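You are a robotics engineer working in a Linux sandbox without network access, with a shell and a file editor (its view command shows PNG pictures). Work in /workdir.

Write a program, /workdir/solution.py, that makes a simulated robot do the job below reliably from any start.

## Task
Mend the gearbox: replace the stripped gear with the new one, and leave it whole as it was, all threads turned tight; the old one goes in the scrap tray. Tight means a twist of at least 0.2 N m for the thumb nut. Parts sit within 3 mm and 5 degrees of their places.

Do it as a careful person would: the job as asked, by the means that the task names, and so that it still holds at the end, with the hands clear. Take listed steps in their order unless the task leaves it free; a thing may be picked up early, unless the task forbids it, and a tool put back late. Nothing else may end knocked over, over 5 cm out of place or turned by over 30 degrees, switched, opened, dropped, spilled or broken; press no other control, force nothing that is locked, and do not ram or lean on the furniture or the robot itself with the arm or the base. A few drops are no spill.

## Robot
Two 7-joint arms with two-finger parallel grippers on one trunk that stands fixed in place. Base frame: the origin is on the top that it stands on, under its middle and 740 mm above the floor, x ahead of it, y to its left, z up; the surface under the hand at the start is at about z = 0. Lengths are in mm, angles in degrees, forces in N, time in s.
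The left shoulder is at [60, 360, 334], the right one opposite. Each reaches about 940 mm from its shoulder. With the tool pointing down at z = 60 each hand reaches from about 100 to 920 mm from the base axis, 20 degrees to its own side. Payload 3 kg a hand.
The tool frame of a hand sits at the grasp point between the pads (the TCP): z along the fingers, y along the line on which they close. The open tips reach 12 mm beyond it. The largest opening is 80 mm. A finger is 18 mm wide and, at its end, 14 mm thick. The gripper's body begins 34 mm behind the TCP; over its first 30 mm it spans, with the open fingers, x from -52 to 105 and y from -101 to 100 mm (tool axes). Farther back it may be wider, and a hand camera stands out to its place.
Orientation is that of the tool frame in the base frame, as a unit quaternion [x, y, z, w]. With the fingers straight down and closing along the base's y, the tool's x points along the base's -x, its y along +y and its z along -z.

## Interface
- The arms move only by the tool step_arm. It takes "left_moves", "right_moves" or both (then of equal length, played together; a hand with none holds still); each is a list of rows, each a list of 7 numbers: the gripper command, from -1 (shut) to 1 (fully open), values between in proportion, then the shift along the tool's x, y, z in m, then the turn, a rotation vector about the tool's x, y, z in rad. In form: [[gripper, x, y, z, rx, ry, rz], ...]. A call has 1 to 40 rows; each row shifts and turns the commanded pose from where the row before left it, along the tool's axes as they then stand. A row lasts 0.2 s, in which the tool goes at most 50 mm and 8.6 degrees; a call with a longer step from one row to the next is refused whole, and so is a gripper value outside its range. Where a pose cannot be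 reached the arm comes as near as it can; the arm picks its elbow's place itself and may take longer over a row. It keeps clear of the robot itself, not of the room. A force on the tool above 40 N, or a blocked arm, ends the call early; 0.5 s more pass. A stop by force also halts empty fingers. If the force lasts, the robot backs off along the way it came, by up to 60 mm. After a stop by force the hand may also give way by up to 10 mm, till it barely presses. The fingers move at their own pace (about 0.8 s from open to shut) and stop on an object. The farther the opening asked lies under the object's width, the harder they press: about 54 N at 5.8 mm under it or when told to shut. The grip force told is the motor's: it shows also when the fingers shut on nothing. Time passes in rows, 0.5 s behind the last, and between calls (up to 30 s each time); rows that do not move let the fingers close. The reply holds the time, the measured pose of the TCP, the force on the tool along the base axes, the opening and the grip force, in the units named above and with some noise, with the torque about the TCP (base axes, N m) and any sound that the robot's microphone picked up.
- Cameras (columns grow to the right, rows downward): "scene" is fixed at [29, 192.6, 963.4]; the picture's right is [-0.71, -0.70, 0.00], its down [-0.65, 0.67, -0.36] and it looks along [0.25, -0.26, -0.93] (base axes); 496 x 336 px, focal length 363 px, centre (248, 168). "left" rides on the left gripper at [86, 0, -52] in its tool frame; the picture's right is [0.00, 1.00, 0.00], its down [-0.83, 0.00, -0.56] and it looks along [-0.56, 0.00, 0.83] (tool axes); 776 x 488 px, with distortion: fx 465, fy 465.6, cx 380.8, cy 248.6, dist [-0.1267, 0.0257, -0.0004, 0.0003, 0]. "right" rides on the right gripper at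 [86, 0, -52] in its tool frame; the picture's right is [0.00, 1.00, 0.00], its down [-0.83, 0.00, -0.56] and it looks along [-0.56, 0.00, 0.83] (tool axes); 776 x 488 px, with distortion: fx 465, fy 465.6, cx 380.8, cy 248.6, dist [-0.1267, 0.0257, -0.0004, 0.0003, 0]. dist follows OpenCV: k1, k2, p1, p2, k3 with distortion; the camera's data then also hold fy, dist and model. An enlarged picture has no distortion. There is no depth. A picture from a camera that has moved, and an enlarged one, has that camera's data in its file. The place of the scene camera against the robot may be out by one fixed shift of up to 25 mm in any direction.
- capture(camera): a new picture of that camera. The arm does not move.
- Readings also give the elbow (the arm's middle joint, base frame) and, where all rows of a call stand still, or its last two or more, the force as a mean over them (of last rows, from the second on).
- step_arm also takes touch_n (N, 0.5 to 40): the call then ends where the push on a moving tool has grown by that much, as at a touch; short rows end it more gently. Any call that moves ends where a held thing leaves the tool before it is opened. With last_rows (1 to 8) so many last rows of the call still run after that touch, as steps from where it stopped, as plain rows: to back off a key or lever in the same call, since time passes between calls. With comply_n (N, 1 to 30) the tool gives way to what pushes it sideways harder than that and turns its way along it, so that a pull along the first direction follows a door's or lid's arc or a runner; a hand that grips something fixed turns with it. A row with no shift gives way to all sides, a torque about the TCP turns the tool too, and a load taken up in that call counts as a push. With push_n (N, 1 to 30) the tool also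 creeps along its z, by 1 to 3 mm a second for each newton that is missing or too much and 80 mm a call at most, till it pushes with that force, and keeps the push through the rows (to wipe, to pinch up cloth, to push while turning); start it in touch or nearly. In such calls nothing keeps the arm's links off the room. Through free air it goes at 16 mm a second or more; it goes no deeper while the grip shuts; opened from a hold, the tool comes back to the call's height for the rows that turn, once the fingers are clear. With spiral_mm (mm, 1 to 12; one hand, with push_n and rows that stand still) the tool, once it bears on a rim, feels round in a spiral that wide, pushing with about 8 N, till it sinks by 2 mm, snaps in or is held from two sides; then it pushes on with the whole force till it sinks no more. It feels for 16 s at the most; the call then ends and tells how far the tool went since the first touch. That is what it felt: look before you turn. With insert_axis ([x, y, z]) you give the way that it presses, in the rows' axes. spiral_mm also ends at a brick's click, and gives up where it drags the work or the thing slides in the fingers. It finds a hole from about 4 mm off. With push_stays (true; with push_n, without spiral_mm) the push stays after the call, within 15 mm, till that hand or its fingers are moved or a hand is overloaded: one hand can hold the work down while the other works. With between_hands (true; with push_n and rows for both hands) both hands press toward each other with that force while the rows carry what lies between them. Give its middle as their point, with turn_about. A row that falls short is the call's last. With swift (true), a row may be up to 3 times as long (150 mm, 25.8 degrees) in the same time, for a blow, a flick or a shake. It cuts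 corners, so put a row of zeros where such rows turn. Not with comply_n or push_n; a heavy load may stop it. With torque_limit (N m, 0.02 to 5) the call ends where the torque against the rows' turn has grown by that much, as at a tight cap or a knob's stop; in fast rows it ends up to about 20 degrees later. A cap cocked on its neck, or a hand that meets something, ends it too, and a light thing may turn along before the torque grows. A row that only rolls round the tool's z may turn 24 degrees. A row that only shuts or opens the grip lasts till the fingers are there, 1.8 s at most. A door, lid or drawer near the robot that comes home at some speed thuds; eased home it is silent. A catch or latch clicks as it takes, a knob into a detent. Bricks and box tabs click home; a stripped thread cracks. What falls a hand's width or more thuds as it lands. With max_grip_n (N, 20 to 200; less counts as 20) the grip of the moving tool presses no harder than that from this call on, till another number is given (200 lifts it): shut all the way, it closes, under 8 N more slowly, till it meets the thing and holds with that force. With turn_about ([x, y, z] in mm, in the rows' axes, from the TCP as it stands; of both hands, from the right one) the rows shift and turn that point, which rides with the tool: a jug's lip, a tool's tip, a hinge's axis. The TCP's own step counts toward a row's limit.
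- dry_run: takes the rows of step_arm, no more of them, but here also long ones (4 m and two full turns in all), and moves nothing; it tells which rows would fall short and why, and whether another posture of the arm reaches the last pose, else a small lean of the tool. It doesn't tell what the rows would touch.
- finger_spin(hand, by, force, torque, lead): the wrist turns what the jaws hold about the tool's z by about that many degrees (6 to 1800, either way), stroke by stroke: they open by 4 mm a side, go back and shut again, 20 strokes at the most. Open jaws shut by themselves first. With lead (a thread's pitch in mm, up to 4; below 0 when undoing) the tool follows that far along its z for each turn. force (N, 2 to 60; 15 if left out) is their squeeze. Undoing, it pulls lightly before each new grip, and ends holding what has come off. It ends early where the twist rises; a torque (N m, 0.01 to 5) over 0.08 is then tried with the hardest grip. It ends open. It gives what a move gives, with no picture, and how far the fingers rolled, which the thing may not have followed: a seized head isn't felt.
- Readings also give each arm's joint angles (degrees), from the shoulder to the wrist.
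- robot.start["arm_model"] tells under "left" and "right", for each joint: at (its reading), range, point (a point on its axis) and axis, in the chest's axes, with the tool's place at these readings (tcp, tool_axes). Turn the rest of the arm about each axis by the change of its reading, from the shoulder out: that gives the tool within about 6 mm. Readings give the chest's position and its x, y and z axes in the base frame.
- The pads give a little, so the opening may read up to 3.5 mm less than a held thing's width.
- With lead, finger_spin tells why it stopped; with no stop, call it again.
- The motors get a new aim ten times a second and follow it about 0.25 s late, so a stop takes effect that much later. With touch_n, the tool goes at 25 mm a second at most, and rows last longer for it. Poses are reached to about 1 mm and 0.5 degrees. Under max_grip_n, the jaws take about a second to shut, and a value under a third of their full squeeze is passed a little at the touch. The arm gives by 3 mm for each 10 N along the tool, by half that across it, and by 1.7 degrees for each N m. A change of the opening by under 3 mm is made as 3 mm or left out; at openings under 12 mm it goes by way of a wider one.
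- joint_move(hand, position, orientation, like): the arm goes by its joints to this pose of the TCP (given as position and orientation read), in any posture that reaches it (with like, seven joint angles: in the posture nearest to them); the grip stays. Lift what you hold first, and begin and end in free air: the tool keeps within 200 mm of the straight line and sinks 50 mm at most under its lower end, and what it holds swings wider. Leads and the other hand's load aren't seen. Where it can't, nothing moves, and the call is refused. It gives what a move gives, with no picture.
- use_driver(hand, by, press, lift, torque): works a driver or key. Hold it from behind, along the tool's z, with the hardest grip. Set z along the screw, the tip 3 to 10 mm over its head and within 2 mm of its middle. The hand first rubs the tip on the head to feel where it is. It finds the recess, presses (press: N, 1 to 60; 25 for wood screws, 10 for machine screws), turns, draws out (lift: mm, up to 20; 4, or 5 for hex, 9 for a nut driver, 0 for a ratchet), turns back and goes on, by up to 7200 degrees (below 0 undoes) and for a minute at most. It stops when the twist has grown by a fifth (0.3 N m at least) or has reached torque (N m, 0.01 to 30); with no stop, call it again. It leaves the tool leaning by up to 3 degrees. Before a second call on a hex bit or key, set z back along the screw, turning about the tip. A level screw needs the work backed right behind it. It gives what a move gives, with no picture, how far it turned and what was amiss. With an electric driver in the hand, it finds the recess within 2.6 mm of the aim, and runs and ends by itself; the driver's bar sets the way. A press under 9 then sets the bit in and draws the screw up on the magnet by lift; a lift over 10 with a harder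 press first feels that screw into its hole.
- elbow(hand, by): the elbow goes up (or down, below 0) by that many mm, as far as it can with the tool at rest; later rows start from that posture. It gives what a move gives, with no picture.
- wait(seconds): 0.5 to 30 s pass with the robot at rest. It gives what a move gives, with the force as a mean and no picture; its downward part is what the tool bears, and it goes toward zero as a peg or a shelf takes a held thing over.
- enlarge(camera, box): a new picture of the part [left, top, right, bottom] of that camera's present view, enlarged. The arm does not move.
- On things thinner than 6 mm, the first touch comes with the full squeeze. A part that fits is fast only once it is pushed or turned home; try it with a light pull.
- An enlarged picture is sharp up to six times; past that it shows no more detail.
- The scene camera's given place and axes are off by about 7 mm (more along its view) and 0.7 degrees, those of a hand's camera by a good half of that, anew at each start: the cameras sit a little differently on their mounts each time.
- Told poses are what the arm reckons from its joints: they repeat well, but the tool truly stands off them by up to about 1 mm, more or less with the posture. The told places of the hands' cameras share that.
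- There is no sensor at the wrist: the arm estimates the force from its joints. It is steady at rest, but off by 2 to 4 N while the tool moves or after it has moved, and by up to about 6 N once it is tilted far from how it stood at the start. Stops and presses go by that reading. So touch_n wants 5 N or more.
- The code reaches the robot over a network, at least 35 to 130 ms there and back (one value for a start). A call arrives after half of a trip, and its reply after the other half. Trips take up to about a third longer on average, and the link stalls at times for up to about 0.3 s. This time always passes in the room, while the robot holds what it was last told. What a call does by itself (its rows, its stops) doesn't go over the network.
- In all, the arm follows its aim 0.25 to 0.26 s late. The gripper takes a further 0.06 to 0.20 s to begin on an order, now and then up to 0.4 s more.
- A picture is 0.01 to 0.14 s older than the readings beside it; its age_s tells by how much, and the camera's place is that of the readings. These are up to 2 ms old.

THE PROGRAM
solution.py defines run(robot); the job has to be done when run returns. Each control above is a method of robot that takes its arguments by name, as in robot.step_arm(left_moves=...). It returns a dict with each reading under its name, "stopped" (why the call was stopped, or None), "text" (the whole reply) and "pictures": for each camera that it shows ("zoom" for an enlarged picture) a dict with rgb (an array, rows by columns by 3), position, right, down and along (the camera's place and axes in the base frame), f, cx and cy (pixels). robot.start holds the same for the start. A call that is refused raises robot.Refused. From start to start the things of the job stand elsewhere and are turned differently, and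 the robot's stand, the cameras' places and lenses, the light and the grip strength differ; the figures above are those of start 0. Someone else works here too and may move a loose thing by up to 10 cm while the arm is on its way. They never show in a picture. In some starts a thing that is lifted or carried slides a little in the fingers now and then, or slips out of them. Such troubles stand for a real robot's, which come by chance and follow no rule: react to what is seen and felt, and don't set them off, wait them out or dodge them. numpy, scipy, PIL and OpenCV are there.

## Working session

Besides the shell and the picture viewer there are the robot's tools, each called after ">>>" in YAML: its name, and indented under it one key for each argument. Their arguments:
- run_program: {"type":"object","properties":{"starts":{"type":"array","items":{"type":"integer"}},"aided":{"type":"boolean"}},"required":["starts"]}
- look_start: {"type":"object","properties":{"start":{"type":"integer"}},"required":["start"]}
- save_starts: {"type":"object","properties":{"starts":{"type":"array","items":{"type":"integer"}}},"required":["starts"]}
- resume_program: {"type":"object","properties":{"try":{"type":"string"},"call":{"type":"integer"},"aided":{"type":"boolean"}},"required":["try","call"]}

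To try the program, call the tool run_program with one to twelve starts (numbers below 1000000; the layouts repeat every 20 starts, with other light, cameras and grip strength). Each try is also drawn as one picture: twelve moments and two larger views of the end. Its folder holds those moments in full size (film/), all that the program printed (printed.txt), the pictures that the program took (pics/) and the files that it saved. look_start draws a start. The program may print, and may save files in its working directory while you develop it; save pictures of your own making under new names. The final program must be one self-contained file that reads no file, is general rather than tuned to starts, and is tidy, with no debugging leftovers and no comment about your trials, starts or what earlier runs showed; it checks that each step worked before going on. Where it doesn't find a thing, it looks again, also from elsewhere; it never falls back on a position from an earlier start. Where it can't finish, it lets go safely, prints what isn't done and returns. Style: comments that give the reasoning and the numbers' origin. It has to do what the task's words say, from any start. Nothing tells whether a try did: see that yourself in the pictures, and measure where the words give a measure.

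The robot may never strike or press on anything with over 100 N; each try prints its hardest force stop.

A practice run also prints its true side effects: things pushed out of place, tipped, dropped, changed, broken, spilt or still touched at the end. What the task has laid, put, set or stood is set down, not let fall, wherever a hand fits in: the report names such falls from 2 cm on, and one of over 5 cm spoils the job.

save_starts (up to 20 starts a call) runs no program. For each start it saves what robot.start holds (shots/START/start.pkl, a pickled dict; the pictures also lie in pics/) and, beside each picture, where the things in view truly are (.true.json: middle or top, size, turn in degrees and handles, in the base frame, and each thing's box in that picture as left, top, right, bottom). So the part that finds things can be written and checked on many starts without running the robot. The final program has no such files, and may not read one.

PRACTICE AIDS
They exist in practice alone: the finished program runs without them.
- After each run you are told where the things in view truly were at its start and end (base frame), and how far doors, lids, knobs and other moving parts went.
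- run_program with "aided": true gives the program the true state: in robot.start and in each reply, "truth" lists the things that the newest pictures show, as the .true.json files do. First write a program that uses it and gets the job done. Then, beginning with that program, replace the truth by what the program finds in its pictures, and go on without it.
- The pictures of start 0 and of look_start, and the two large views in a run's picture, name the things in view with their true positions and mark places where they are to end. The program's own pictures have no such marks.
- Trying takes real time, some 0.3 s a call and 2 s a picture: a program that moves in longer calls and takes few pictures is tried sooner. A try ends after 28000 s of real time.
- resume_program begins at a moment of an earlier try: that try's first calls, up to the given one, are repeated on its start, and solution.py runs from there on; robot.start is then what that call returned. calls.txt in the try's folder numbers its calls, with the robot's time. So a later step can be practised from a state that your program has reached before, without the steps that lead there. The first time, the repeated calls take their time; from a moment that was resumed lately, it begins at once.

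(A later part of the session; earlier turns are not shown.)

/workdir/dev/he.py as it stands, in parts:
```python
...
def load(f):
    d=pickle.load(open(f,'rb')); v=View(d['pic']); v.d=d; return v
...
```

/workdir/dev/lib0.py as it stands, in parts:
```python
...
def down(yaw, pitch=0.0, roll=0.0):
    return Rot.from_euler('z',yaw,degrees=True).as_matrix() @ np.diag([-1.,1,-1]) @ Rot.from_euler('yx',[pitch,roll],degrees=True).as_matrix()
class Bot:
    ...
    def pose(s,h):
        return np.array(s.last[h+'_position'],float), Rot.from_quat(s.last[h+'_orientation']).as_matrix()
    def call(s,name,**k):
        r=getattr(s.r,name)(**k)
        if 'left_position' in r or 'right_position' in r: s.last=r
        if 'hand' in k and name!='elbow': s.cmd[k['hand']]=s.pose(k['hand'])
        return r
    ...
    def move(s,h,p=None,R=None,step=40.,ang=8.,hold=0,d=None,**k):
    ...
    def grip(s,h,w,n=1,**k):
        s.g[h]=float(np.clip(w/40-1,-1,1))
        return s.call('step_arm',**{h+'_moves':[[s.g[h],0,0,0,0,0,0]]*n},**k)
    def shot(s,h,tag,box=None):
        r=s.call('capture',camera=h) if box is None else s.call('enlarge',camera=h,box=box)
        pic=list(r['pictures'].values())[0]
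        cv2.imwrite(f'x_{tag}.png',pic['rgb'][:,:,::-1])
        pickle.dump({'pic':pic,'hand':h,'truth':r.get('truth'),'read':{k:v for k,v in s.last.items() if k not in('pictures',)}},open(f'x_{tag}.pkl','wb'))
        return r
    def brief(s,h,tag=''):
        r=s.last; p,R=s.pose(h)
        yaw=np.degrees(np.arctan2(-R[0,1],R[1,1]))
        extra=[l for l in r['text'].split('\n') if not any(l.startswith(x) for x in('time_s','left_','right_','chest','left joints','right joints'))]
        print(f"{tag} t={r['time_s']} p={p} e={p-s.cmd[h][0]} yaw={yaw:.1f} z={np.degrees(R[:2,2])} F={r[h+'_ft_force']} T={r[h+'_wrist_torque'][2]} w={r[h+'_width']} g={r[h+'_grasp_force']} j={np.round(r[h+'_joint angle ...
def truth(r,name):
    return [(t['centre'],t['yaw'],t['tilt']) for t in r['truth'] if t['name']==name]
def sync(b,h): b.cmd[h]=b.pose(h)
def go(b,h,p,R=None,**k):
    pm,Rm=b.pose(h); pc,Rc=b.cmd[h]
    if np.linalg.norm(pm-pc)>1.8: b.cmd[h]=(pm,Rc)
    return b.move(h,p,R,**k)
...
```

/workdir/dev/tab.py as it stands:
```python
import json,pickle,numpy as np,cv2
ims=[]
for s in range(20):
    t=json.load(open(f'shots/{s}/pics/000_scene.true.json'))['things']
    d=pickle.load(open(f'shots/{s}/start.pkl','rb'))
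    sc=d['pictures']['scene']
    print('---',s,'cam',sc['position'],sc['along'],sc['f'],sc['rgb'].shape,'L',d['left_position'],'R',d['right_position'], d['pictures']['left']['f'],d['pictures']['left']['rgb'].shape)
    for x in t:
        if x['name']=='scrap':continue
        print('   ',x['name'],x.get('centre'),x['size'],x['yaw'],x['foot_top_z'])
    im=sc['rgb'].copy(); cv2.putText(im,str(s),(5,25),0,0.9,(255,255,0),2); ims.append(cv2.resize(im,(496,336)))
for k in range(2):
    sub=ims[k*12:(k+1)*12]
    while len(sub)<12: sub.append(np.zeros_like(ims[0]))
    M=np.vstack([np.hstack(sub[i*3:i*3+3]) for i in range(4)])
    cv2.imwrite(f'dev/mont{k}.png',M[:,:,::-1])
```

View /workdir/dev/v.png

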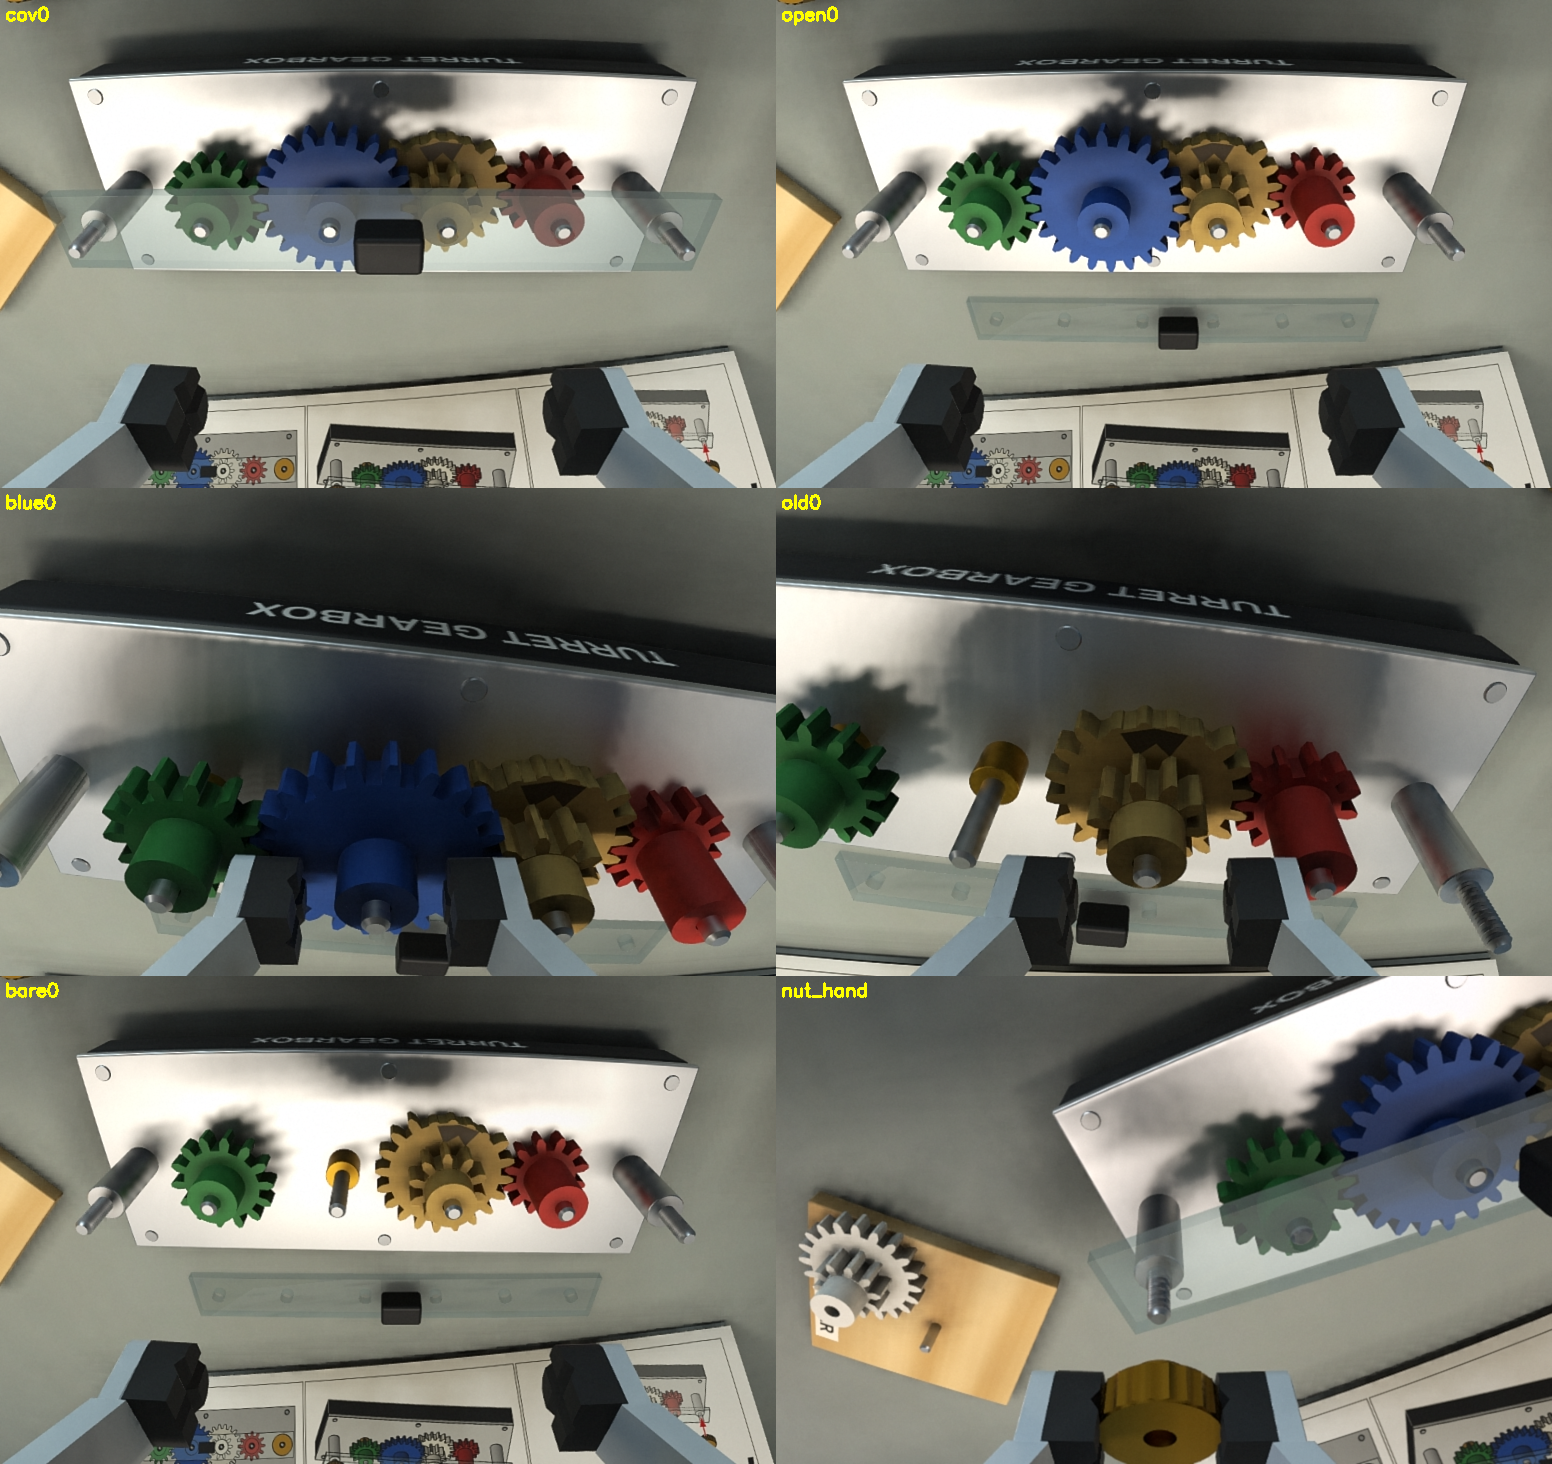

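View /workdir/dev/mont0.png

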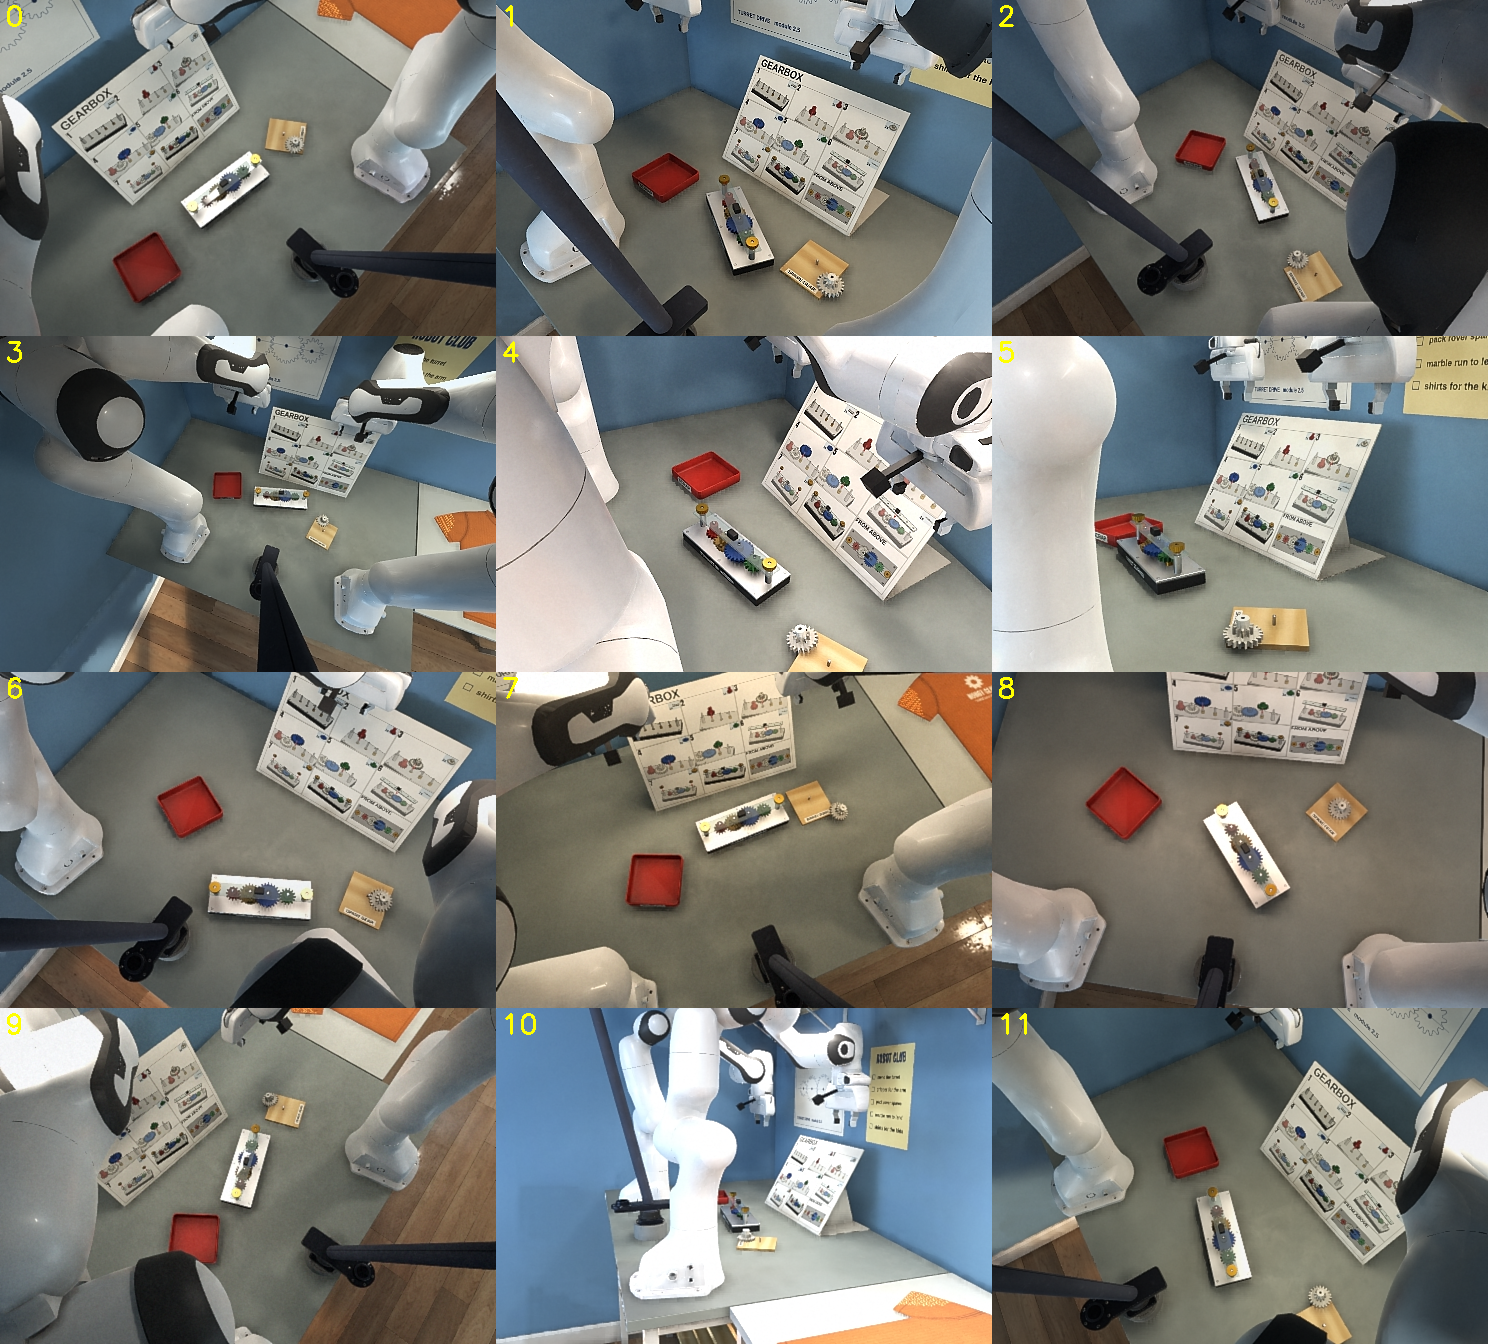

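```bash
cd /workdir && sed -n '/^def run/,$p' runs/008_start0/solution.py; tail -30 runs/008_start0/calls.txt | cut -c1-200; cat runs/008_start0/printed.txt | cut -c1-260; python dev/tab.py 2>/dev/null | head -40
```

```text
def run(robot):
    b=Bot(robot); h='left'
    b.move(h,[279,-84.5,86],down(-30))
    b.grip(h,20,max_grip_n=25); b.move(h,d=[0,0,25],step=5); b.brief(h,'lift'); b.shot(h,'nut_hand')
    put(b,h,[190,-110],14,40); b.shot(h,'nut_table')
    go(b,h,[300,0,250],down(0)); go(b,h,[350,450,300],down(0))
    h='right'
    go(b,h,[330,-100,300],down(30))
    unscrew(b,h,[303,118],30)
    b.move(h,d=[0,0,25],step=5); b.brief(h,'lift'); b.shot(h,'nut_hand2')
    put(b,h,[210,150],14,40,yaw=0); b.shot(h,'nut_table2')
    b.grip(h,80)
    go(b,h,[291,17,140],down(-7)); b.shot(h,'cov0'); b.shot(h,'cov0z',[0,120,300,320])
    b.grip(h,40)
    go(b,h,[291,17,100],step=20); go(b,h,[291,17,80],step=8); b.shot(h,'cov1')
    b.grip(h,0,max_grip_n=25); b.brief(h,'cover grip'); b.shot(h,'cov2')
    b.move(h,d=[0,0,8],step=2); b.brief(h,'lift'); b.shot(h,'cov3')
    b.move(h,d=[0,0,30],step=5); b.brief(h,'lift'); b.shot(h,'cov4')
    put(b,h,[390,17],20,40); r=b.shot(h,'cov5'); print(truth(r,'clear cover'))
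    b.grip(h,80)
    go(b,h,[291,17,140],down(-7)); b.shot(h,'open0')
    b.shot(h,'open0z',[220,110,420,270]);b.shot(h,'open0z2',[370,110,590,270])
    go(b,h,[320,17,150],down(-7,34)); b.shot(h,'open1')
    go(b,h,[291,17,130],down(60)); b.shot(h,'open2')
    go(b,h,[291,17,130],down(0)); 
    b.grip(h,32)
    go(b,h,[289,0,85]); go(b,h,[289,0,62],step=8); b.shot(h,'blue0')
    b.grip(h,0,max_grip_n=25); b.brief(h,'blue grip'); b.shot(h,'blue1')
    b.move(h,d=[0,0,30],step=3); b.brief(h,'lift'); b.shot(h,'blue2')
    put(b,h,[190,30],23,34); r=b.shot(h,'blue3'); print(truth(r,'blue gear'))
    go(b,h,[291,17,130],down(0)); b.shot(h,'open3')
    go(b,h,[296,39,85]); go(b,h,[296,39,62],step=8); b.shot(h,'old0')
    b.grip(h,0,max_grip_n=25); b.brief(h,'old grip'); b.shot(h,'old1')
    b.move(h,d=[0,0,42],step=3); b.brief(h,'lift'); b.shot(h,'old2')
    put(b,h,[287,300],37,34,yaw=30); r=b.shot(h,'old3'); print(truth(r,'stripped gear'))
    b.grip(h,80)
    go(b,h,[291,17,140],down(-7)); b.shot(h,'bare0')
    b.shot(h,'bare0z',[220,110,420,270]);b.shot(h,'bare0z2',[370,110,590,270])
    go(b,h,[270,17,120],down(-7,-20)); b.shot(h,'bare1')
    go(b,h,[330,-100,250],down(0)); go(b,h,[450,-400,300],down(0))
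207 314.5 s step_arm
208 316.1 s step_arm
209 317.1 s step_arm
210 318.6 s step_arm
211 318.7 s capture
212 319.9 s step_arm
213 320.1 s capture
214 321.1 s step_arm
215 322.4 s step_arm
216 322.5 s capture
217 325.4 s step_arm
218 325.5 s capture
219 327.3 s step_arm
220 327.4 s capture
221 328.7 s step_arm
222 331.4 s step_arm
223 332.8 s step_arm
224 334.6 s step_arm
225 335.9 s step_arm
226 337.1 s step_arm
227 337.2 s capture
228 338.6 s step_arm
229 340.8 s step_arm
230 340.9 s capture
231 341.1 s enlarge
232 341.2 s enlarge
233 342.6 s step_arm
234 342.7 s capture
235 344.8 s step_arm
236 348.0 s step_arm
lift t=125.5 p=[278.5 -83.8 109.9] e=[-0.5  0.7 -1.1] yaw=-30.0 z=[-0.14 -0.08] F=[-1.0, -0.3, -1.9] T=0.0 w=23.4 g=21.1 j=[ 44  15  19 138 -10  28  41]
put t=131.4 p=[ 189.5 -110.2   14.2] e=[0. 0. 0.] yaw=-30.0 z=[-0.14 -0.08] F=[-1.4, 0.1, 1.1] T=0.17 w=23.4 g=21.4 j=[ 58  30  13 136 -22  16  61] stopped in row 6 (left hand): the force on the tool changed by as much as was asked; the commanded pose now lies
unscrewed t=256.0 p=[302.6 118.7  86.8] e=[-0.3  -0.    0.13] yaw=60.2 z=[-0.08 -0.31] F=[-1.3, 0.7, -0.2] T=0.09 w=23.8 g=19.9 j=[108  31 -43 128  38  35 -23]
lift t=257.6 p=[302.6 118.1 111.8] e=[-0.3  -0.6   0.13] yaw=59.8 z=[ 0.02 -0.26] F=[-1.6, 0.3, -0.5] T=0.0 w=23.4 g=23.9 j=[110  28 -46 128  34  37 -20]
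put t=264.5 p=[209.4 149.2  15.4] e=[0. 0. 0.] yaw=-0.1 z=[-0.11 -0.23] F=[-1.1, 0.4, 1.0] T=0.12 w=23.4 g=24.1 j=[120  44 -41 124  56  34  36] stopped in row 5 (right hand): the force on the tool changed by as much as was asked; the commanded pose now lies on
cover grip t=277.3 p=[291.6  18.8  80.2] e=[0.6 1.8 0.2] yaw=-6.8 z=[ 0.11 -0.01] F=[-1.8, 3.5, 3.1] T=0.11 w=21.3 g=21.2 j=[120  25 -54 144  47  28  32]
lift t=278.9 p=[291.7  18.6  87.5] e=[ 0.7  1.6 -0.5] yaw=-6.8 z=[0.25 0.33] F=[0.0, 3.7, -1.3] T=0.1 w=21.3 g=21.1 j=[123  25 -57 145  46  29  32]
lift t=280.8 p=[291.3  16.7 117.8] e=[ 0.3 -0.3 -0.2] yaw=-6.8 z=[ 0.11 -0.01] F=[-1.3, 0.4, -1.2] T=0.01 w=21.3 g=21.6 j=[131  20 -67 146  38  31  38]
put t=286.4 p=[391.   17.4  20.1] e=[0. 0. 0.] yaw=-6.8 z=[0.12 0.11] F=[-2.2, 0.8, -0.1] T=0.04 w=21.3 g=20.7 j=[ 96  40 -41 130  57  30  16] stopped in row 6 (right hand): the force on the tool changed by as much as was asked; the commanded pose now lies on 
[([390.0, 14.0, 10.0], -97.0, 0)]
blue grip t=307.5 p=[288.2  -0.6  62. ] e=[-0.8 -0.6 -0. ] yaw=-0.2 z=[ 0.11 -0.11] F=[-1.0, 0.0, 0.9] T=0.12 w=17.1 g=20.1 j=[114  25 -48 147  50  24  22]
lift t=310.3 p=[289.   -0.5  91.6] e=[ 0.  -0.5 -0.4] yaw=-0.2 z=[ 0.11 -0.11] F=[-0.9, 0.2, 0.0] T=-0.03 w=17.1 g=20.4 j=[122  20 -57 149  40  26  29]
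put t=316.1 p=[189.8  30.   22.9] e=[0. 0. 0.] yaw=-0.2 z=[ 0.11 -0.  ] F=[-1.5, 1.0, 0.7] T=0.22 w=17.1 g=20.7 j=[120  29 -37 146  60  19  28] stopped in row 5 (right hand): the force on the tool changed by as much as was asked; the commanded pose now lies on
[([191.0, 30.0, 10.0], -98.0, 0)]
old grip t=325.4 p=[296.3  39.5  71.3] e=[-0.4 -0.5  0.2] yaw=0.1 z=[-0.11 -0.11] F=[-1.6, 0.1, 0.1] T=0.19 w=5.6 g=27.7 j=[111  26 -46 141  43  27  29] stops so far: 1, the hardest at 40 N
lift t=327.3 p=[296.2  40.   90.6] e=[0. 0. 0.] yaw=0.0 z=[-0.11 -0.11] F=[-1.3, 0.4, 1.2] T=0.08 w=0.7 g=0.0 j=[114  23 -50 142  38  28  32] stops so far: 1, the hardest at 40 N stopped in row 7 (right hand): the held thing left the tool; the commanded pose i
put t=334.6 p=[287.5 300.5  32.9] e=[0.5 0.5 0.9] yaw=29.8 z=[-0.25  0.05] F=[-2.6, -0.2, 0.8] T=0.0 w=0.7 g=0.0 j=[ 97  56 -32  87  37  48  21] stops so far: 1, the hardest at 40 N
[([299.0, 42.0, 44.0], -110.0, 0)]
--- 0 cam [ 29.  192.6 963.4] [ 0.2521 -0.2568 -0.933 ] 362.7 (336, 496, 3) L [490.8, 346.0, 350.6] R [516.3, -108.5, 345.2] 465.0 (488, 776, 3)
    gearbox base [291.0, 16.0, 39.0] [236.0, 90.0, 77.0] -97.0 [0.0, 77.0]
    red gear [298.0, 79.0, 44.0] [34.0, 34.0, 30.0] -97.0 [29.0, 59.0]
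    new gear [248.0, -216.0, 24.0] [54.0, 54.0, 30.0] 51.0 [9.0, 39.0]
    blue gear [289.0, -1.0, 49.0] [59.0, 59.0, 20.0] -97.0 [39.0, 59.0]
    green gear [284.0, -45.0, 49.0] [39.0, 39.0, 20.0] -97.0 [39.0, 59.0]
    clear cover [291.0, 16.0, 70.0] [232.0, 30.0, 19.0] -97.0 [60.0, 79.0]
    thumb nut [303.0, 118.0, 72.0] [25.0, 24.0, 14.0] -97.0 [65.0, 79.0]
    thumb nut [279.0, -85.0, 72.0] [25.0, 24.0, 14.0] -97.0 [65.0, 79.0]
    stripped gear [297.0, 39.0, 44.0] [54.0, 48.0, 30.0] -97.0 [29.0, 59.0]
    gearbox leaflet [543.0, 17.0, 133.0] [420.0, 193.0, 265.0] -89.0 [0.0, 265.0]
    scrap tray [287.0, 300.0, 14.0] [130.0, 130.0, 28.0] -101.0 [0.0, 28.0]
    gear board [285.0, -222.0, 12.0] [100.0, 110.0, 24.0] -55.0 [0.0, 24.0]
--- 1 cam [-140.1 -298.   687.2] [ 0.5738  0.5256 -0.6281] 386.4 (336, 496, 3) L [437.4, 481.4, 356.2] R [558.9, -13.6, 346.8] 465.0 (488, 776, 3)
    gearbox base [285.0, 112.0, 39.0] [236.0, 90.0, 77.0] -119.0 [0.0, 77.0]
    red gear [315.0, 167.0, 44.0] [34.0, 34.0, 30.0] -119.0 [29.0, 59.0]
    new gear [301.0, -129.0, 24.0] [54.0, 54.0, 30.0] 167.0 [9.0, 39.0]
    blue gear [276.0, 97.0, 49.0] [59.0, 59.0, 20.0] -119.0 [39.0, 59.0]
    green gear [255.0, 57.0, 49.0] [39.0, 39.0, 20.0] -119.0 [39.0, 59.0]
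    clear cover [285.0, 112.0, 70.0] [232.0, 30.0, 19.0] -119.0 [60.0, 79.0]
    thumb nut [334.0, 201.0, 72.0] [25.0, 24.0, 14.0] -119.0 [65.0, 79.0]
    thumb nut [235.0, 22.0, 72.0] [25.0, 24.0, 14.0] -119.0 [65.0, 79.0]
    stripped gear [298.0, 130.0, 44.0] [54.0, 48.0, 30.0] -119.0 [29.0, 59.0]
    gearbox leaflet [544.0, 120.0, 133.0] [420.0, 193.0, 265.0] -91.0 [0.0, 265.0]
    scrap tray [284.0, 372.0, 14.0] [130.0, 130.0, 28.0] -90.0 [0.0, 28.0]
    gear board [318.0, -80.0, 12.0] [100.0, 110.0, 24.0] -90.0 [0.0, 24.0]
--- 2 cam [ -96.3 -317.6  836.7] [ 0.411   0.4512 -0.7921] 325.2 (336, 496, 3) L [586.8, 380.7, 289.4] R [468.2, -129.5, 354.4] 465.0 (488, 776, 3)
    gearbox base [316.0, 56.0, 39.0] [236.0, 90.0, 77.0] -116.0 [0.0, 77.0]
    red gear [344.0, 113.0, 44.0] [34.0, 34.0, 30.0] -116.0 [29.0, 59.0]
    new gear [224.0, -170.0, 23.0] [54.0, 54.0, 30.0] -14.0 [0.0, 46.0]
    blue gear [308.0, 41.0, 49.0] [59.0, 59.0, 20.0] -116.0 [39.0, 59.0]
    green gear [288.0, 1.0, 49.0] [39.0, 39.0, 20.0] -116.0 [39.0, 59.0]
    clear cover [316.0, 56.0, 70.0] [232.0, 30.0, 19.0] -116.0 [60.0, 79.0]
    thumb nut [361.0, 148.0, 72.0] [25.0, 24.0, 14.0] -116.0 [65.0, 79.0]
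    thumb nut [271.0, -35.0, 72.0] [25.0, 24.0, 14.0] -116.0 [65.0, 79.0]
    stripped gear [329.0, 76.0, 44.0] [54.0, 48.0, 30.0] -116.0 [29.0, 59.0]
    gearbox leaflet [526.0, 41.0, 133.0] [420.0, 193.0, 265.0] -88.0 [0.0, 265.0]
    scrap tray [273.0, 289.0, 14.0] [130.0, 130.0, 28.0] -62.0 [0.0, 28.0]
    gear board [218.0, -227.0, 12.0] [100.0, 110.0, 24.0] -107.0 [0.0, 24.0]
--- 3 cam [-92.   24.6 859.2] [ 0.3775  0.1363 -0.9159] 207.7 (336, 496, 3) L [486.7, 272.2, 299.8] R [540.3, -147.3, 274.0] 465.0 (488, 776, 3)
```

```bash
cd /workdir && python - <<'E'
import json,glob,numpy as np
for s in range(20):
    T={}
    for f in glob.glob(f'shots/{s}/pics/*.true.json'):
        for t in json.load(open(f))['things']:
            T[t['name']]=t
    def g(n):
        t=T.get(n)
        if not t: return '   --   '
        c=t.get('centre'); return f"({c[0]:.0f},{c[1]:.0f}) {t['yaw']:.0f}"
    n=T.get('new gear')
    import pickle
    st=pickle.load(open(f'shots/{s}/start.pkl','rb'))
    print(s,'box',g('gearbox base'),'| tray',g('scrap tray'),'| board',g('gear board'),'| new',g('new gear'),n and (n['tilt'],n['foot_top_z']), n and 'dR=%.0f dL=%.0f'%(np.hypot(n['centre'][0]-60,n['centre'][1]+360),np.hypot(n['centre'][0]-60,n['centre'][1]-360)),'| leaf',g('gearbox leaflet'), st['chest position'], np.round(st['chest axes'][0],3))
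E
python - <<'E'
import pickle
st=pickle.load(open('/workdir/shots/0/start.pkl','rb'))
print(st.keys()); import pprint; pprint.pprint(st['arm_model'],width=200); print(st['text'])
E
```

```text
0 box (291,16) -97 | tray (287,300) -101 | board (285,-222) -55 | new (248,-216) 51 (0, [9.0, 39.0]) dR=237 dL=606 | leaf (543,17) -89 [0.0, -0.0, 334.0] [1. 0. 0.]
1 box (285,112) -119 | tray (284,372) -90 | board (318,-80) -90 | new (301,-129) 167 (0, [9.0, 39.0]) dR=334 dL=545 | leaf (544,120) -91 [-0.2, 0.0, 334.1] [1. 0. 0.]
2 box (316,56) -116 | tray (273,289) -62 | board (218,-227) -107 | new (224,-170) -14 (18, [0.0, 46.0]) dR=251 dL=555 | leaf (526,41) -88 [0.1, -0.1, 334.0] [1. 0. 0.]
3 box (316,31) -75 | tray (297,280) -69 | board (226,-182) -103 | new (278,-172) -58 (0, [9.0, 39.0]) dR=288 dL=575 | leaf (519,-40) -89 [0.0, 0.1, 333.9] [1. 0. 0.]
4 box (305,7) -72 | tray (343,295) -74 | board (353,-277) -57 | new (341,-213) 167 (16, [-3.0, 46.0]) dR=317 dL=638 | leaf (588,23) -82 [-0.0, 0.0, 334.0] [1. 0. 0.]
5 box (300,-17) -90 | tray (303,205) -72 | board (353,-316) -126 | new (304,-328) -122 (0, [9.0, 39.0]) dR=246 dL=730 | leaf (590,-7) -84 [0.1, 0.0, 333.9] [1. 0. 0.]
6 box (193,-118) -60 | tray    --    | board (333,-328) -82 | new (348,-356) 68 (0, [9.0, 39.0]) dR=288 dL=772 | leaf (579,-122) -91 [0.2, 0.1, 334.0] [1. 0. 0.]
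7 box (361,-71) -89 | tray (296,192) -113 | board (353,-271) -89 | new (294,-332) 121 (15, [-3.0, 46.0]) dR=236 dL=730 | leaf (575,-79) -92 [-0.1, -0.0, 334.0] [1. 0. 0.]
8 box (263,-23) -141 | tray (346,279) -122 | board (398,-222) -128 | new (404,-227) -128 (0, [9.0, 39.0]) dR=369 dL=680 | leaf (607,-15) -87 [-0.1, 0.0, 334.1] [1. 0. 0.]
9 box (322,-80) -68 | tray (311,172) 35 | board (343,-319) -71 | new (408,-317) 14 (18, [-1.0, 46.0]) dR=351 dL=761 | leaf (602,4) -97 [-0.2, -0.0, 333.9] [1. 0. 0.]
10 box (303,50) -96 | tray (283,355) -98 | board    --    | new (263,-149) -116 (0, [9.0, 39.0]) dR=293 dL=548 | leaf (579,44) -88 [-0.1, 0.1, 334.0] [1. 0. 0.]
11 box (244,33) -107 | tray (291,296) -101 | board    --    | new (370,-212) -46 (15, [-3.0, 46.0]) dR=344 dL=651 | leaf (585,11) -84 [-0.1, 0.0, 334.0] [1. 0. 0.]
12 box (259,-2) -168 | tray (298,244) -152 | board (394,-185) -127 | new (434,-240) -8 (16, [-2.0, 46.0]) dR=393 dL=707 | leaf (603,71) -95 [0.3, -0.1, 333.9] [1. 0. 0.]
13 box (410,38) -99 | tray (291,282) -114 | board (348,-223) -109 | new (306,-244) 21 (0, [9.0, 39.0]) dR=272 dL=652 | leaf (610,-35) -85 [0.1, -0.1, 334.0] [1. 0. 0.]
14 box (275,-20) -116 | tray (349,205) 19 | board (389,-258) -83 | new (347,-262) 40 (0, [9.0, 39.0]) dR=303 dL=685 | leaf (601,-30) -95 [-0.1, 0.0, 334.1] [1. 0. 0.]
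15 box (284,-121) -47 | tray (369,141) 130 | board (403,-337) -114 | new (359,-319) 137 (0, [9.0, 39.0]) dR=302 dL=742 | leaf (609,-39) -86 [0.1, 0.0, 333.9] [1. 0. 0.]
16 box (227,69) -39 | tray (322,333) -82 | board    --    | new (328,-216) 34 (17, [-2.0, 47.0]) dR=304 dL=635 | leaf (537,27) -84 [0.2, 0.0, 334.1] [1. 0. 0.]
17 box (388,-55) -89 | tray (296,242) -80 | board (324,-244) -95 | new (276,-301) -124 (15, [-2.0, 46.0]) dR=224 dL=695 | leaf (583,-43) -88 [-0.2, 0.0, 334.1] [1. 0. 0.]
18 box (303,18) -122 | tray (274,298) -160 | board (258,-178) -85 | new (252,-213) 24 (0, [9.0, 39.0]) dR=242 dL=604 | leaf (525,70) -90 [0.0, -0.1, 334.1] [1. 0. 0.]
19 box (332,-37) -86 | tray    --    | board    --    | new (295,-286) 36 (0, [9.0, 39.0]) dR=246 dL=687 | leaf (534,-80) -97 [-0.1, -0.0, 334.3] [1. 0. 0.]
dict_keys(['stopped', 'text', 'time_s', 'left_position', 'left_orientation', 'left_ft_force', 'left_wrist_torque', 'left_width', 'left_grasp_force', 'left_joint angles', 'left_elbow', 'right_position', 'right_orientation', 'right_ft_force', 'right_wrist_torque', 'right_width', 'right_grasp_force', 'right_joint angles', 'right_elbow', 'chest position', 'chest axes', 'pictures', 'arm_model'])
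{'left': {'at': [1.5, -20.98, 0.32, 138.04, 0.14, 62.94, 1.8],
          'axis': [[0.0, 0.0, -1.0], [0.0262, 0.9997, 0.0], [0.3579, -0.0094, -0.9337], [0.0315, 0.9995, 0.002], [-0.8901, 0.0271, 0.455], [0.0304, 0.9995, -0.0002], [0.0001, 0.0002, 1.0]],
          'point': [[60.0, 360.0, 0.0], [60.0, 360.0, 0.0], [-53.1, 363.0, 295.1], [23.9, 360.5, 324.6], [403.2, 348.7, 223.4], [403.2, 348.7, 223.4], [491.2, 346.0, 116.4]],
          'range': [[-164.0, 164.0], [-99.0, 99.0], [-164.0, 164.0], [6.0, 174.0], [-164.0, 164.0], [-33.0, 179.0], [-209.0, 119.0]],
          'slides': [False, False, False, False, False, False, False],
          'tcp': [491.2, 346.0, 16.4],
          'tool_axes': [[-1.0, -0.0009, 0.0001], [-0.0009, 1.0, -0.0002], [-0.0001, -0.0002, -1.0]]},
 'right': {'at': [24.13, -5.03, 4.59, 122.47, 0.43, 62.62, 28.31],
           'axis': [[0.0, 0.0, 1.0], [-0.4088, 0.9126, 0.0], [-0.08, -0.0358, 0.9962], [-0.4802, 0.8772, -0.007], [0.7799, 0.4233, -0.461], [-0.4771, 0.8788, -0.0004], [-0.0009, -0.0009, -1.0]],
           'point': [[60.0, -360.0, 0.0], [60.0, -360.0, 0.0], [34.7, -371.3, 314.8], [106.8, -331.8, 322.0], [439.4, -150.6, 218.2], [439.4, -150.6, 218.2], [516.6, -108.7, 111.1]],
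           'range': [[-164.0, 164.0], [-99.0, 99.0], [-164.0, 164.0], [6.0, 174.0], [-164.0, 164.0], [-33.0, 179.0], [-209.0, 119.0]],
           'slides': [False, False, False, False, False, False, False],
           'tcp': [516.6, -108.8, 11.1],
           'tool_axes': [[-1.0, -0.0033, 0.0009], [-0.0033, 1.0, -0.0009], [-0.0009, -0.0009, -1.0]]}}
time_s: 0.0
left_position: [490.8, 346.0, 350.6]
left_orientation: [-0.001, 1.0, 0.0, 0.0]
left_ft_force: [0.0, 0.0, 0.0]
left_wrist_torque: [0.0, 0.0, 0.0]
left_width: 80.1
left_grasp_force: 0.0
left_joint angles: [1.5, -21.0, 0.3, 138.0, 0.1, 62.9, 1.8]
left_elbow: [24.0, 359.8, 659.3]
right_position: [516.3, -108.5, 345.2]
right_orientation: [-0.002, 1.0, -0.001, -0.001]
right_ft_force: [0.0, 0.0, 0.0]
right_wrist_torque: [0.0, 0.0, 0.0]
right_width: 80.1
right_grasp_force: 0.1
right_joint angles: [24.1, -5.0, 4.6, 122.5, 0.4, 62.6, 28.3]
right_elbow: [107.0, -332.1, 656.1]
chest position: [0.0, -0.0, 334.0]
chest axes: [[1.0, 0.0004, 0.0], [-0.0004, 1.0, 0.0], [0.0, 0.0, 1.0]]
```

```bash
cd /workdir && cat > dev/e1.py <<'E'
def T(b,h,*names):
    r=b.call('capture',camera=h)
    return [(n,truth(r,n)) for n in names]
def run(robot):
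    b=Bot(robot); h='right'
    go(b,h,[330,-100,250],down(0)); go(b,h,[291,17,140],down(0))
    r=b.shot(h,'a'); print(truth(r,'gearbox base'),truth(r,'stripped gear'))
    c=np.array(truth(r,'stripped gear')[0][0][:2])+[0,-0.5]
    b.grip(h,27)
    go(b,h,[*c,85]); go(b,h,[*c,62],step=8,touch_n=8); b.brief(h,'down')
    b.grip(h,0,max_grip_n=25); b.brief(h,'old grip'); b.shot(h,'old1')
    p0=b.pose(h)[0].copy(); sync(b,h)
    b.move(h,d=[0,0,42],step=5); b.brief(h,'lift'); b.shot(h,'old2')
    for dx,dy,dyaw in [(0,0,0),(0.7,0,0),(1.4,0,0),(2.2,0,0),(0,1.4,0),(0,-1.4,0),(0,0,3),(0,0,-6),(0,0,9)]:
        print('---',dx,dy,dyaw)
        go(b,h,p0+[dx,dy,39],down(dyaw),hold=3); b.brief(h,'above')
        go(b,h,p0+[dx,dy,-2],step=3,touch_n=7); b.brief(h,'in')
        print(T(b,h,'gearbox base','stripped gear','red gear'))
        p=b.pose(h)[0]
        go(b,h,[p[0],p[1],p0[2]+42],step=8)
E
cat dev/lib0.py dev/e1.py > solution.py
```

```text
(no output)
```

>>> resume_program:
  try: "008_start0"
  call: 236
  aided: true

```text
start 0: the program ran to its end; ended at 410 s after 46 calls; force stops 1, the hardest at 40 N; side effects: gb worn is still touched; picture: runs/010_start0/film.png
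truly, at the start (base frame, mm): gearbox base middle [291.0, 16.0, 39.0], turned -97.0 degrees; red gear middle [298.0, 79.0, 44.0], turned -97.0 degrees; new gear middle [248.0, -216.0, 24.0], turned 51.0 degrees; blue gear middle [289.0, -1.0, 49.0], turned -97.0 degrees; green gear middle [284.0, -45.0, 49.0], turned -97.0 degrees; clear cover middle [291.0, 16.0, 70.0], turned -97.0 degrees; thumb nut middle [303.0, 118.0, 72.0], turned -97.0 degrees; thumb nut middle [279.0, -85.0, 72.0], turned -97.0 degrees; stripped gear middle [297.0, 39.0, 44.0], turned -97.0 degrees; scrap top [287.0, 300.0, 4.0], turned -101.0 degrees; gearbox leaflet middle [543.0, 17.0, 133.0], turned -89.0 degrees; scrap tray middle [287.0, 300.0, 14.0], turned -101.0 degrees; gear board middle [285.0, -222.0, 12.0], turned -55.0 degrees
truly, at the end (base frame, mm): gearbox base middle [293.0, 20.0, 39.0], turned -98.0 degrees; red gear middle [302.0, 82.0, 44.0], turned -70.0 degrees; new gear middle [248.0, -216.0, 24.0], turned 51.0 degrees; blue gear middle [191.0, 30.0, 10.0], turned -98.0 degrees; green gear middle [285.0, -41.0, 49.0], turned -98.0 degrees; clear cover middle [390.0, 14.0, 10.0], turned -97.0 degrees; thumb nut middle [210.0, 149.0, 7.0], turned 0.0 degrees; thumb nut middle [190.0, -110.0, 7.0], turned -67.0 degrees; stripped gear middle [299.0, 42.0, 87.0], turned -99.0 degrees; scrap top [287.0, 300.0, 4.0], turned -101.0 degrees; gearbox leaflet middle [543.0, 17.0, 133.0], turned -89.0 degrees; scrap tray middle [287.0, 300.0, 14.0], turned -101.0 degrees; gear board middle [285.0, -222.0, 12.0], turned -55.0 degrees
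.8 j=[136  42 -71 139  62  46  17] stops so far: 1, the hardest at 40 N
in t=391.2 p=[298.6  41.5  96.2] e=[0. 0. 0.] yaw=0.2 z=[-0.11 -0.  ] F=[-1.9, -0.4, 1.4] T=0.06 w=16.8 g=20.7 j=[135  42 -70 138  63  45  16] stops so far: 1, the hardest at 40 N stopped in row 3 (right hand): the force on the tool changed by as much as was asked; the commanded pose now lies on the row's line, as far along as the tool got
[('gearbox base', [([293.0, 20.0, 39.0], -98.0, 0)]), ('stripped gear', [([299.0, 40.0, 79.0], -108.0, 2)]), ('red gear', [([302.0, 82.0, 44.0], -79.0, 0)])]
--- 0 0 3
above t=393.5 p=[297.8  42.2 101.1] e=[-0.7 -0.4  0.3] yaw=2.6 z=[0.11 0.35] F=[-2.4, 0.5, 0.2] T=0.09 w=16.8 g=21.2 j=[135  41 -70 139  62  44  15] stops so far: 1, the hardest at 40 N
in t=394.9 p=[298.   41.9  96.2] e=[0. 0. 0.] yaw=2.6 z=[0.11 0.23] F=[-2.3, 0.6, 1.8] T=0.11 w=16.8 g=21.4 j=[134  41 -69 139  63  44  14] stops so far: 1, the hardest at 40 N stopped in row 4 (right hand): the force on the tool changed by as much as was asked; the commanded pose now lies on the row's line, as far along as the tool got
[('gearbox base', [([293.0, 20.0, 39.0], -98.0, 0)]), ('stripped gear', [([299.0, 41.0, 79.0], -106.0, 2)]), ('red gear', [([302.0, 82.0, 44.0], -79.0, 0)])]
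--- 0 0 -6
above t=397.4 p=[298.6  42.8 100.9] e=[0.1 0.2 0.1] yaw=-5.8 z=[0.24 0.22] F=[-2.4, 0.4, -0.4] T=0.11 w=16.8 g=21.2 j=[136  42 -71 138  63  45  23] stops so far: 1, the hardest at 40 N
in t=401.1 p=[298.6  42.9  61.2] e=[0. 0. 0.] yaw=-5.8 z=[0.24 0.22] F=[-3.3, 0.9, 1.2] T=0.08 w=16.8 g=21.2 j=[130  45 -63 137  69  42  19] stops so far: 1, the hardest at 40 N stopped in row 14 (right hand): the force on the tool changed by as much as was asked; the commanded pose now lies on the row's line, as far along as the tool got
[('gearbox base', [([293.0, 20.0, 39.0], -98.0, 0)]), ('stripped gear', [([299.0, 42.0, 44.0], -114.0, 1)]), ('red gear', [([303.0, 82.0, 44.0], -76.0, 0)])]
--- 0 0 9
above t=404.7 p=[298.3  42.9 100.7] e=[-0.2  0.3 -0.1] yaw=8.6 z=[-0.21 -0.25] F=[-2.3, 0.0, 1.7] T=0.06 w=16.8 g=21.4 j=[134  40 -69 138  60  44  10] stops so far: 1, the hardest at 40 N
in t=408.1 p=[298.4  43.2  61.1] e=[-0.1  0.6  1.3] yaw=9.1 z=[-0.22 -0.13] F=[-0.4, 1.8, 6.4] T=0.09 w=16.8 g=21.5 j=[128  43 -61 137  66  41   6] stops so far: 1, the hardest at 40 N
[('gearbox base', [([293.0, 20.0, 39.0], -98.0, 0)]), ('stripped gear', [([299.0, 42.0, 44.0], -99.0, 0)]), ('red gear', [([302.0, 83.0, 44.0], -70.0, 0)])]
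```

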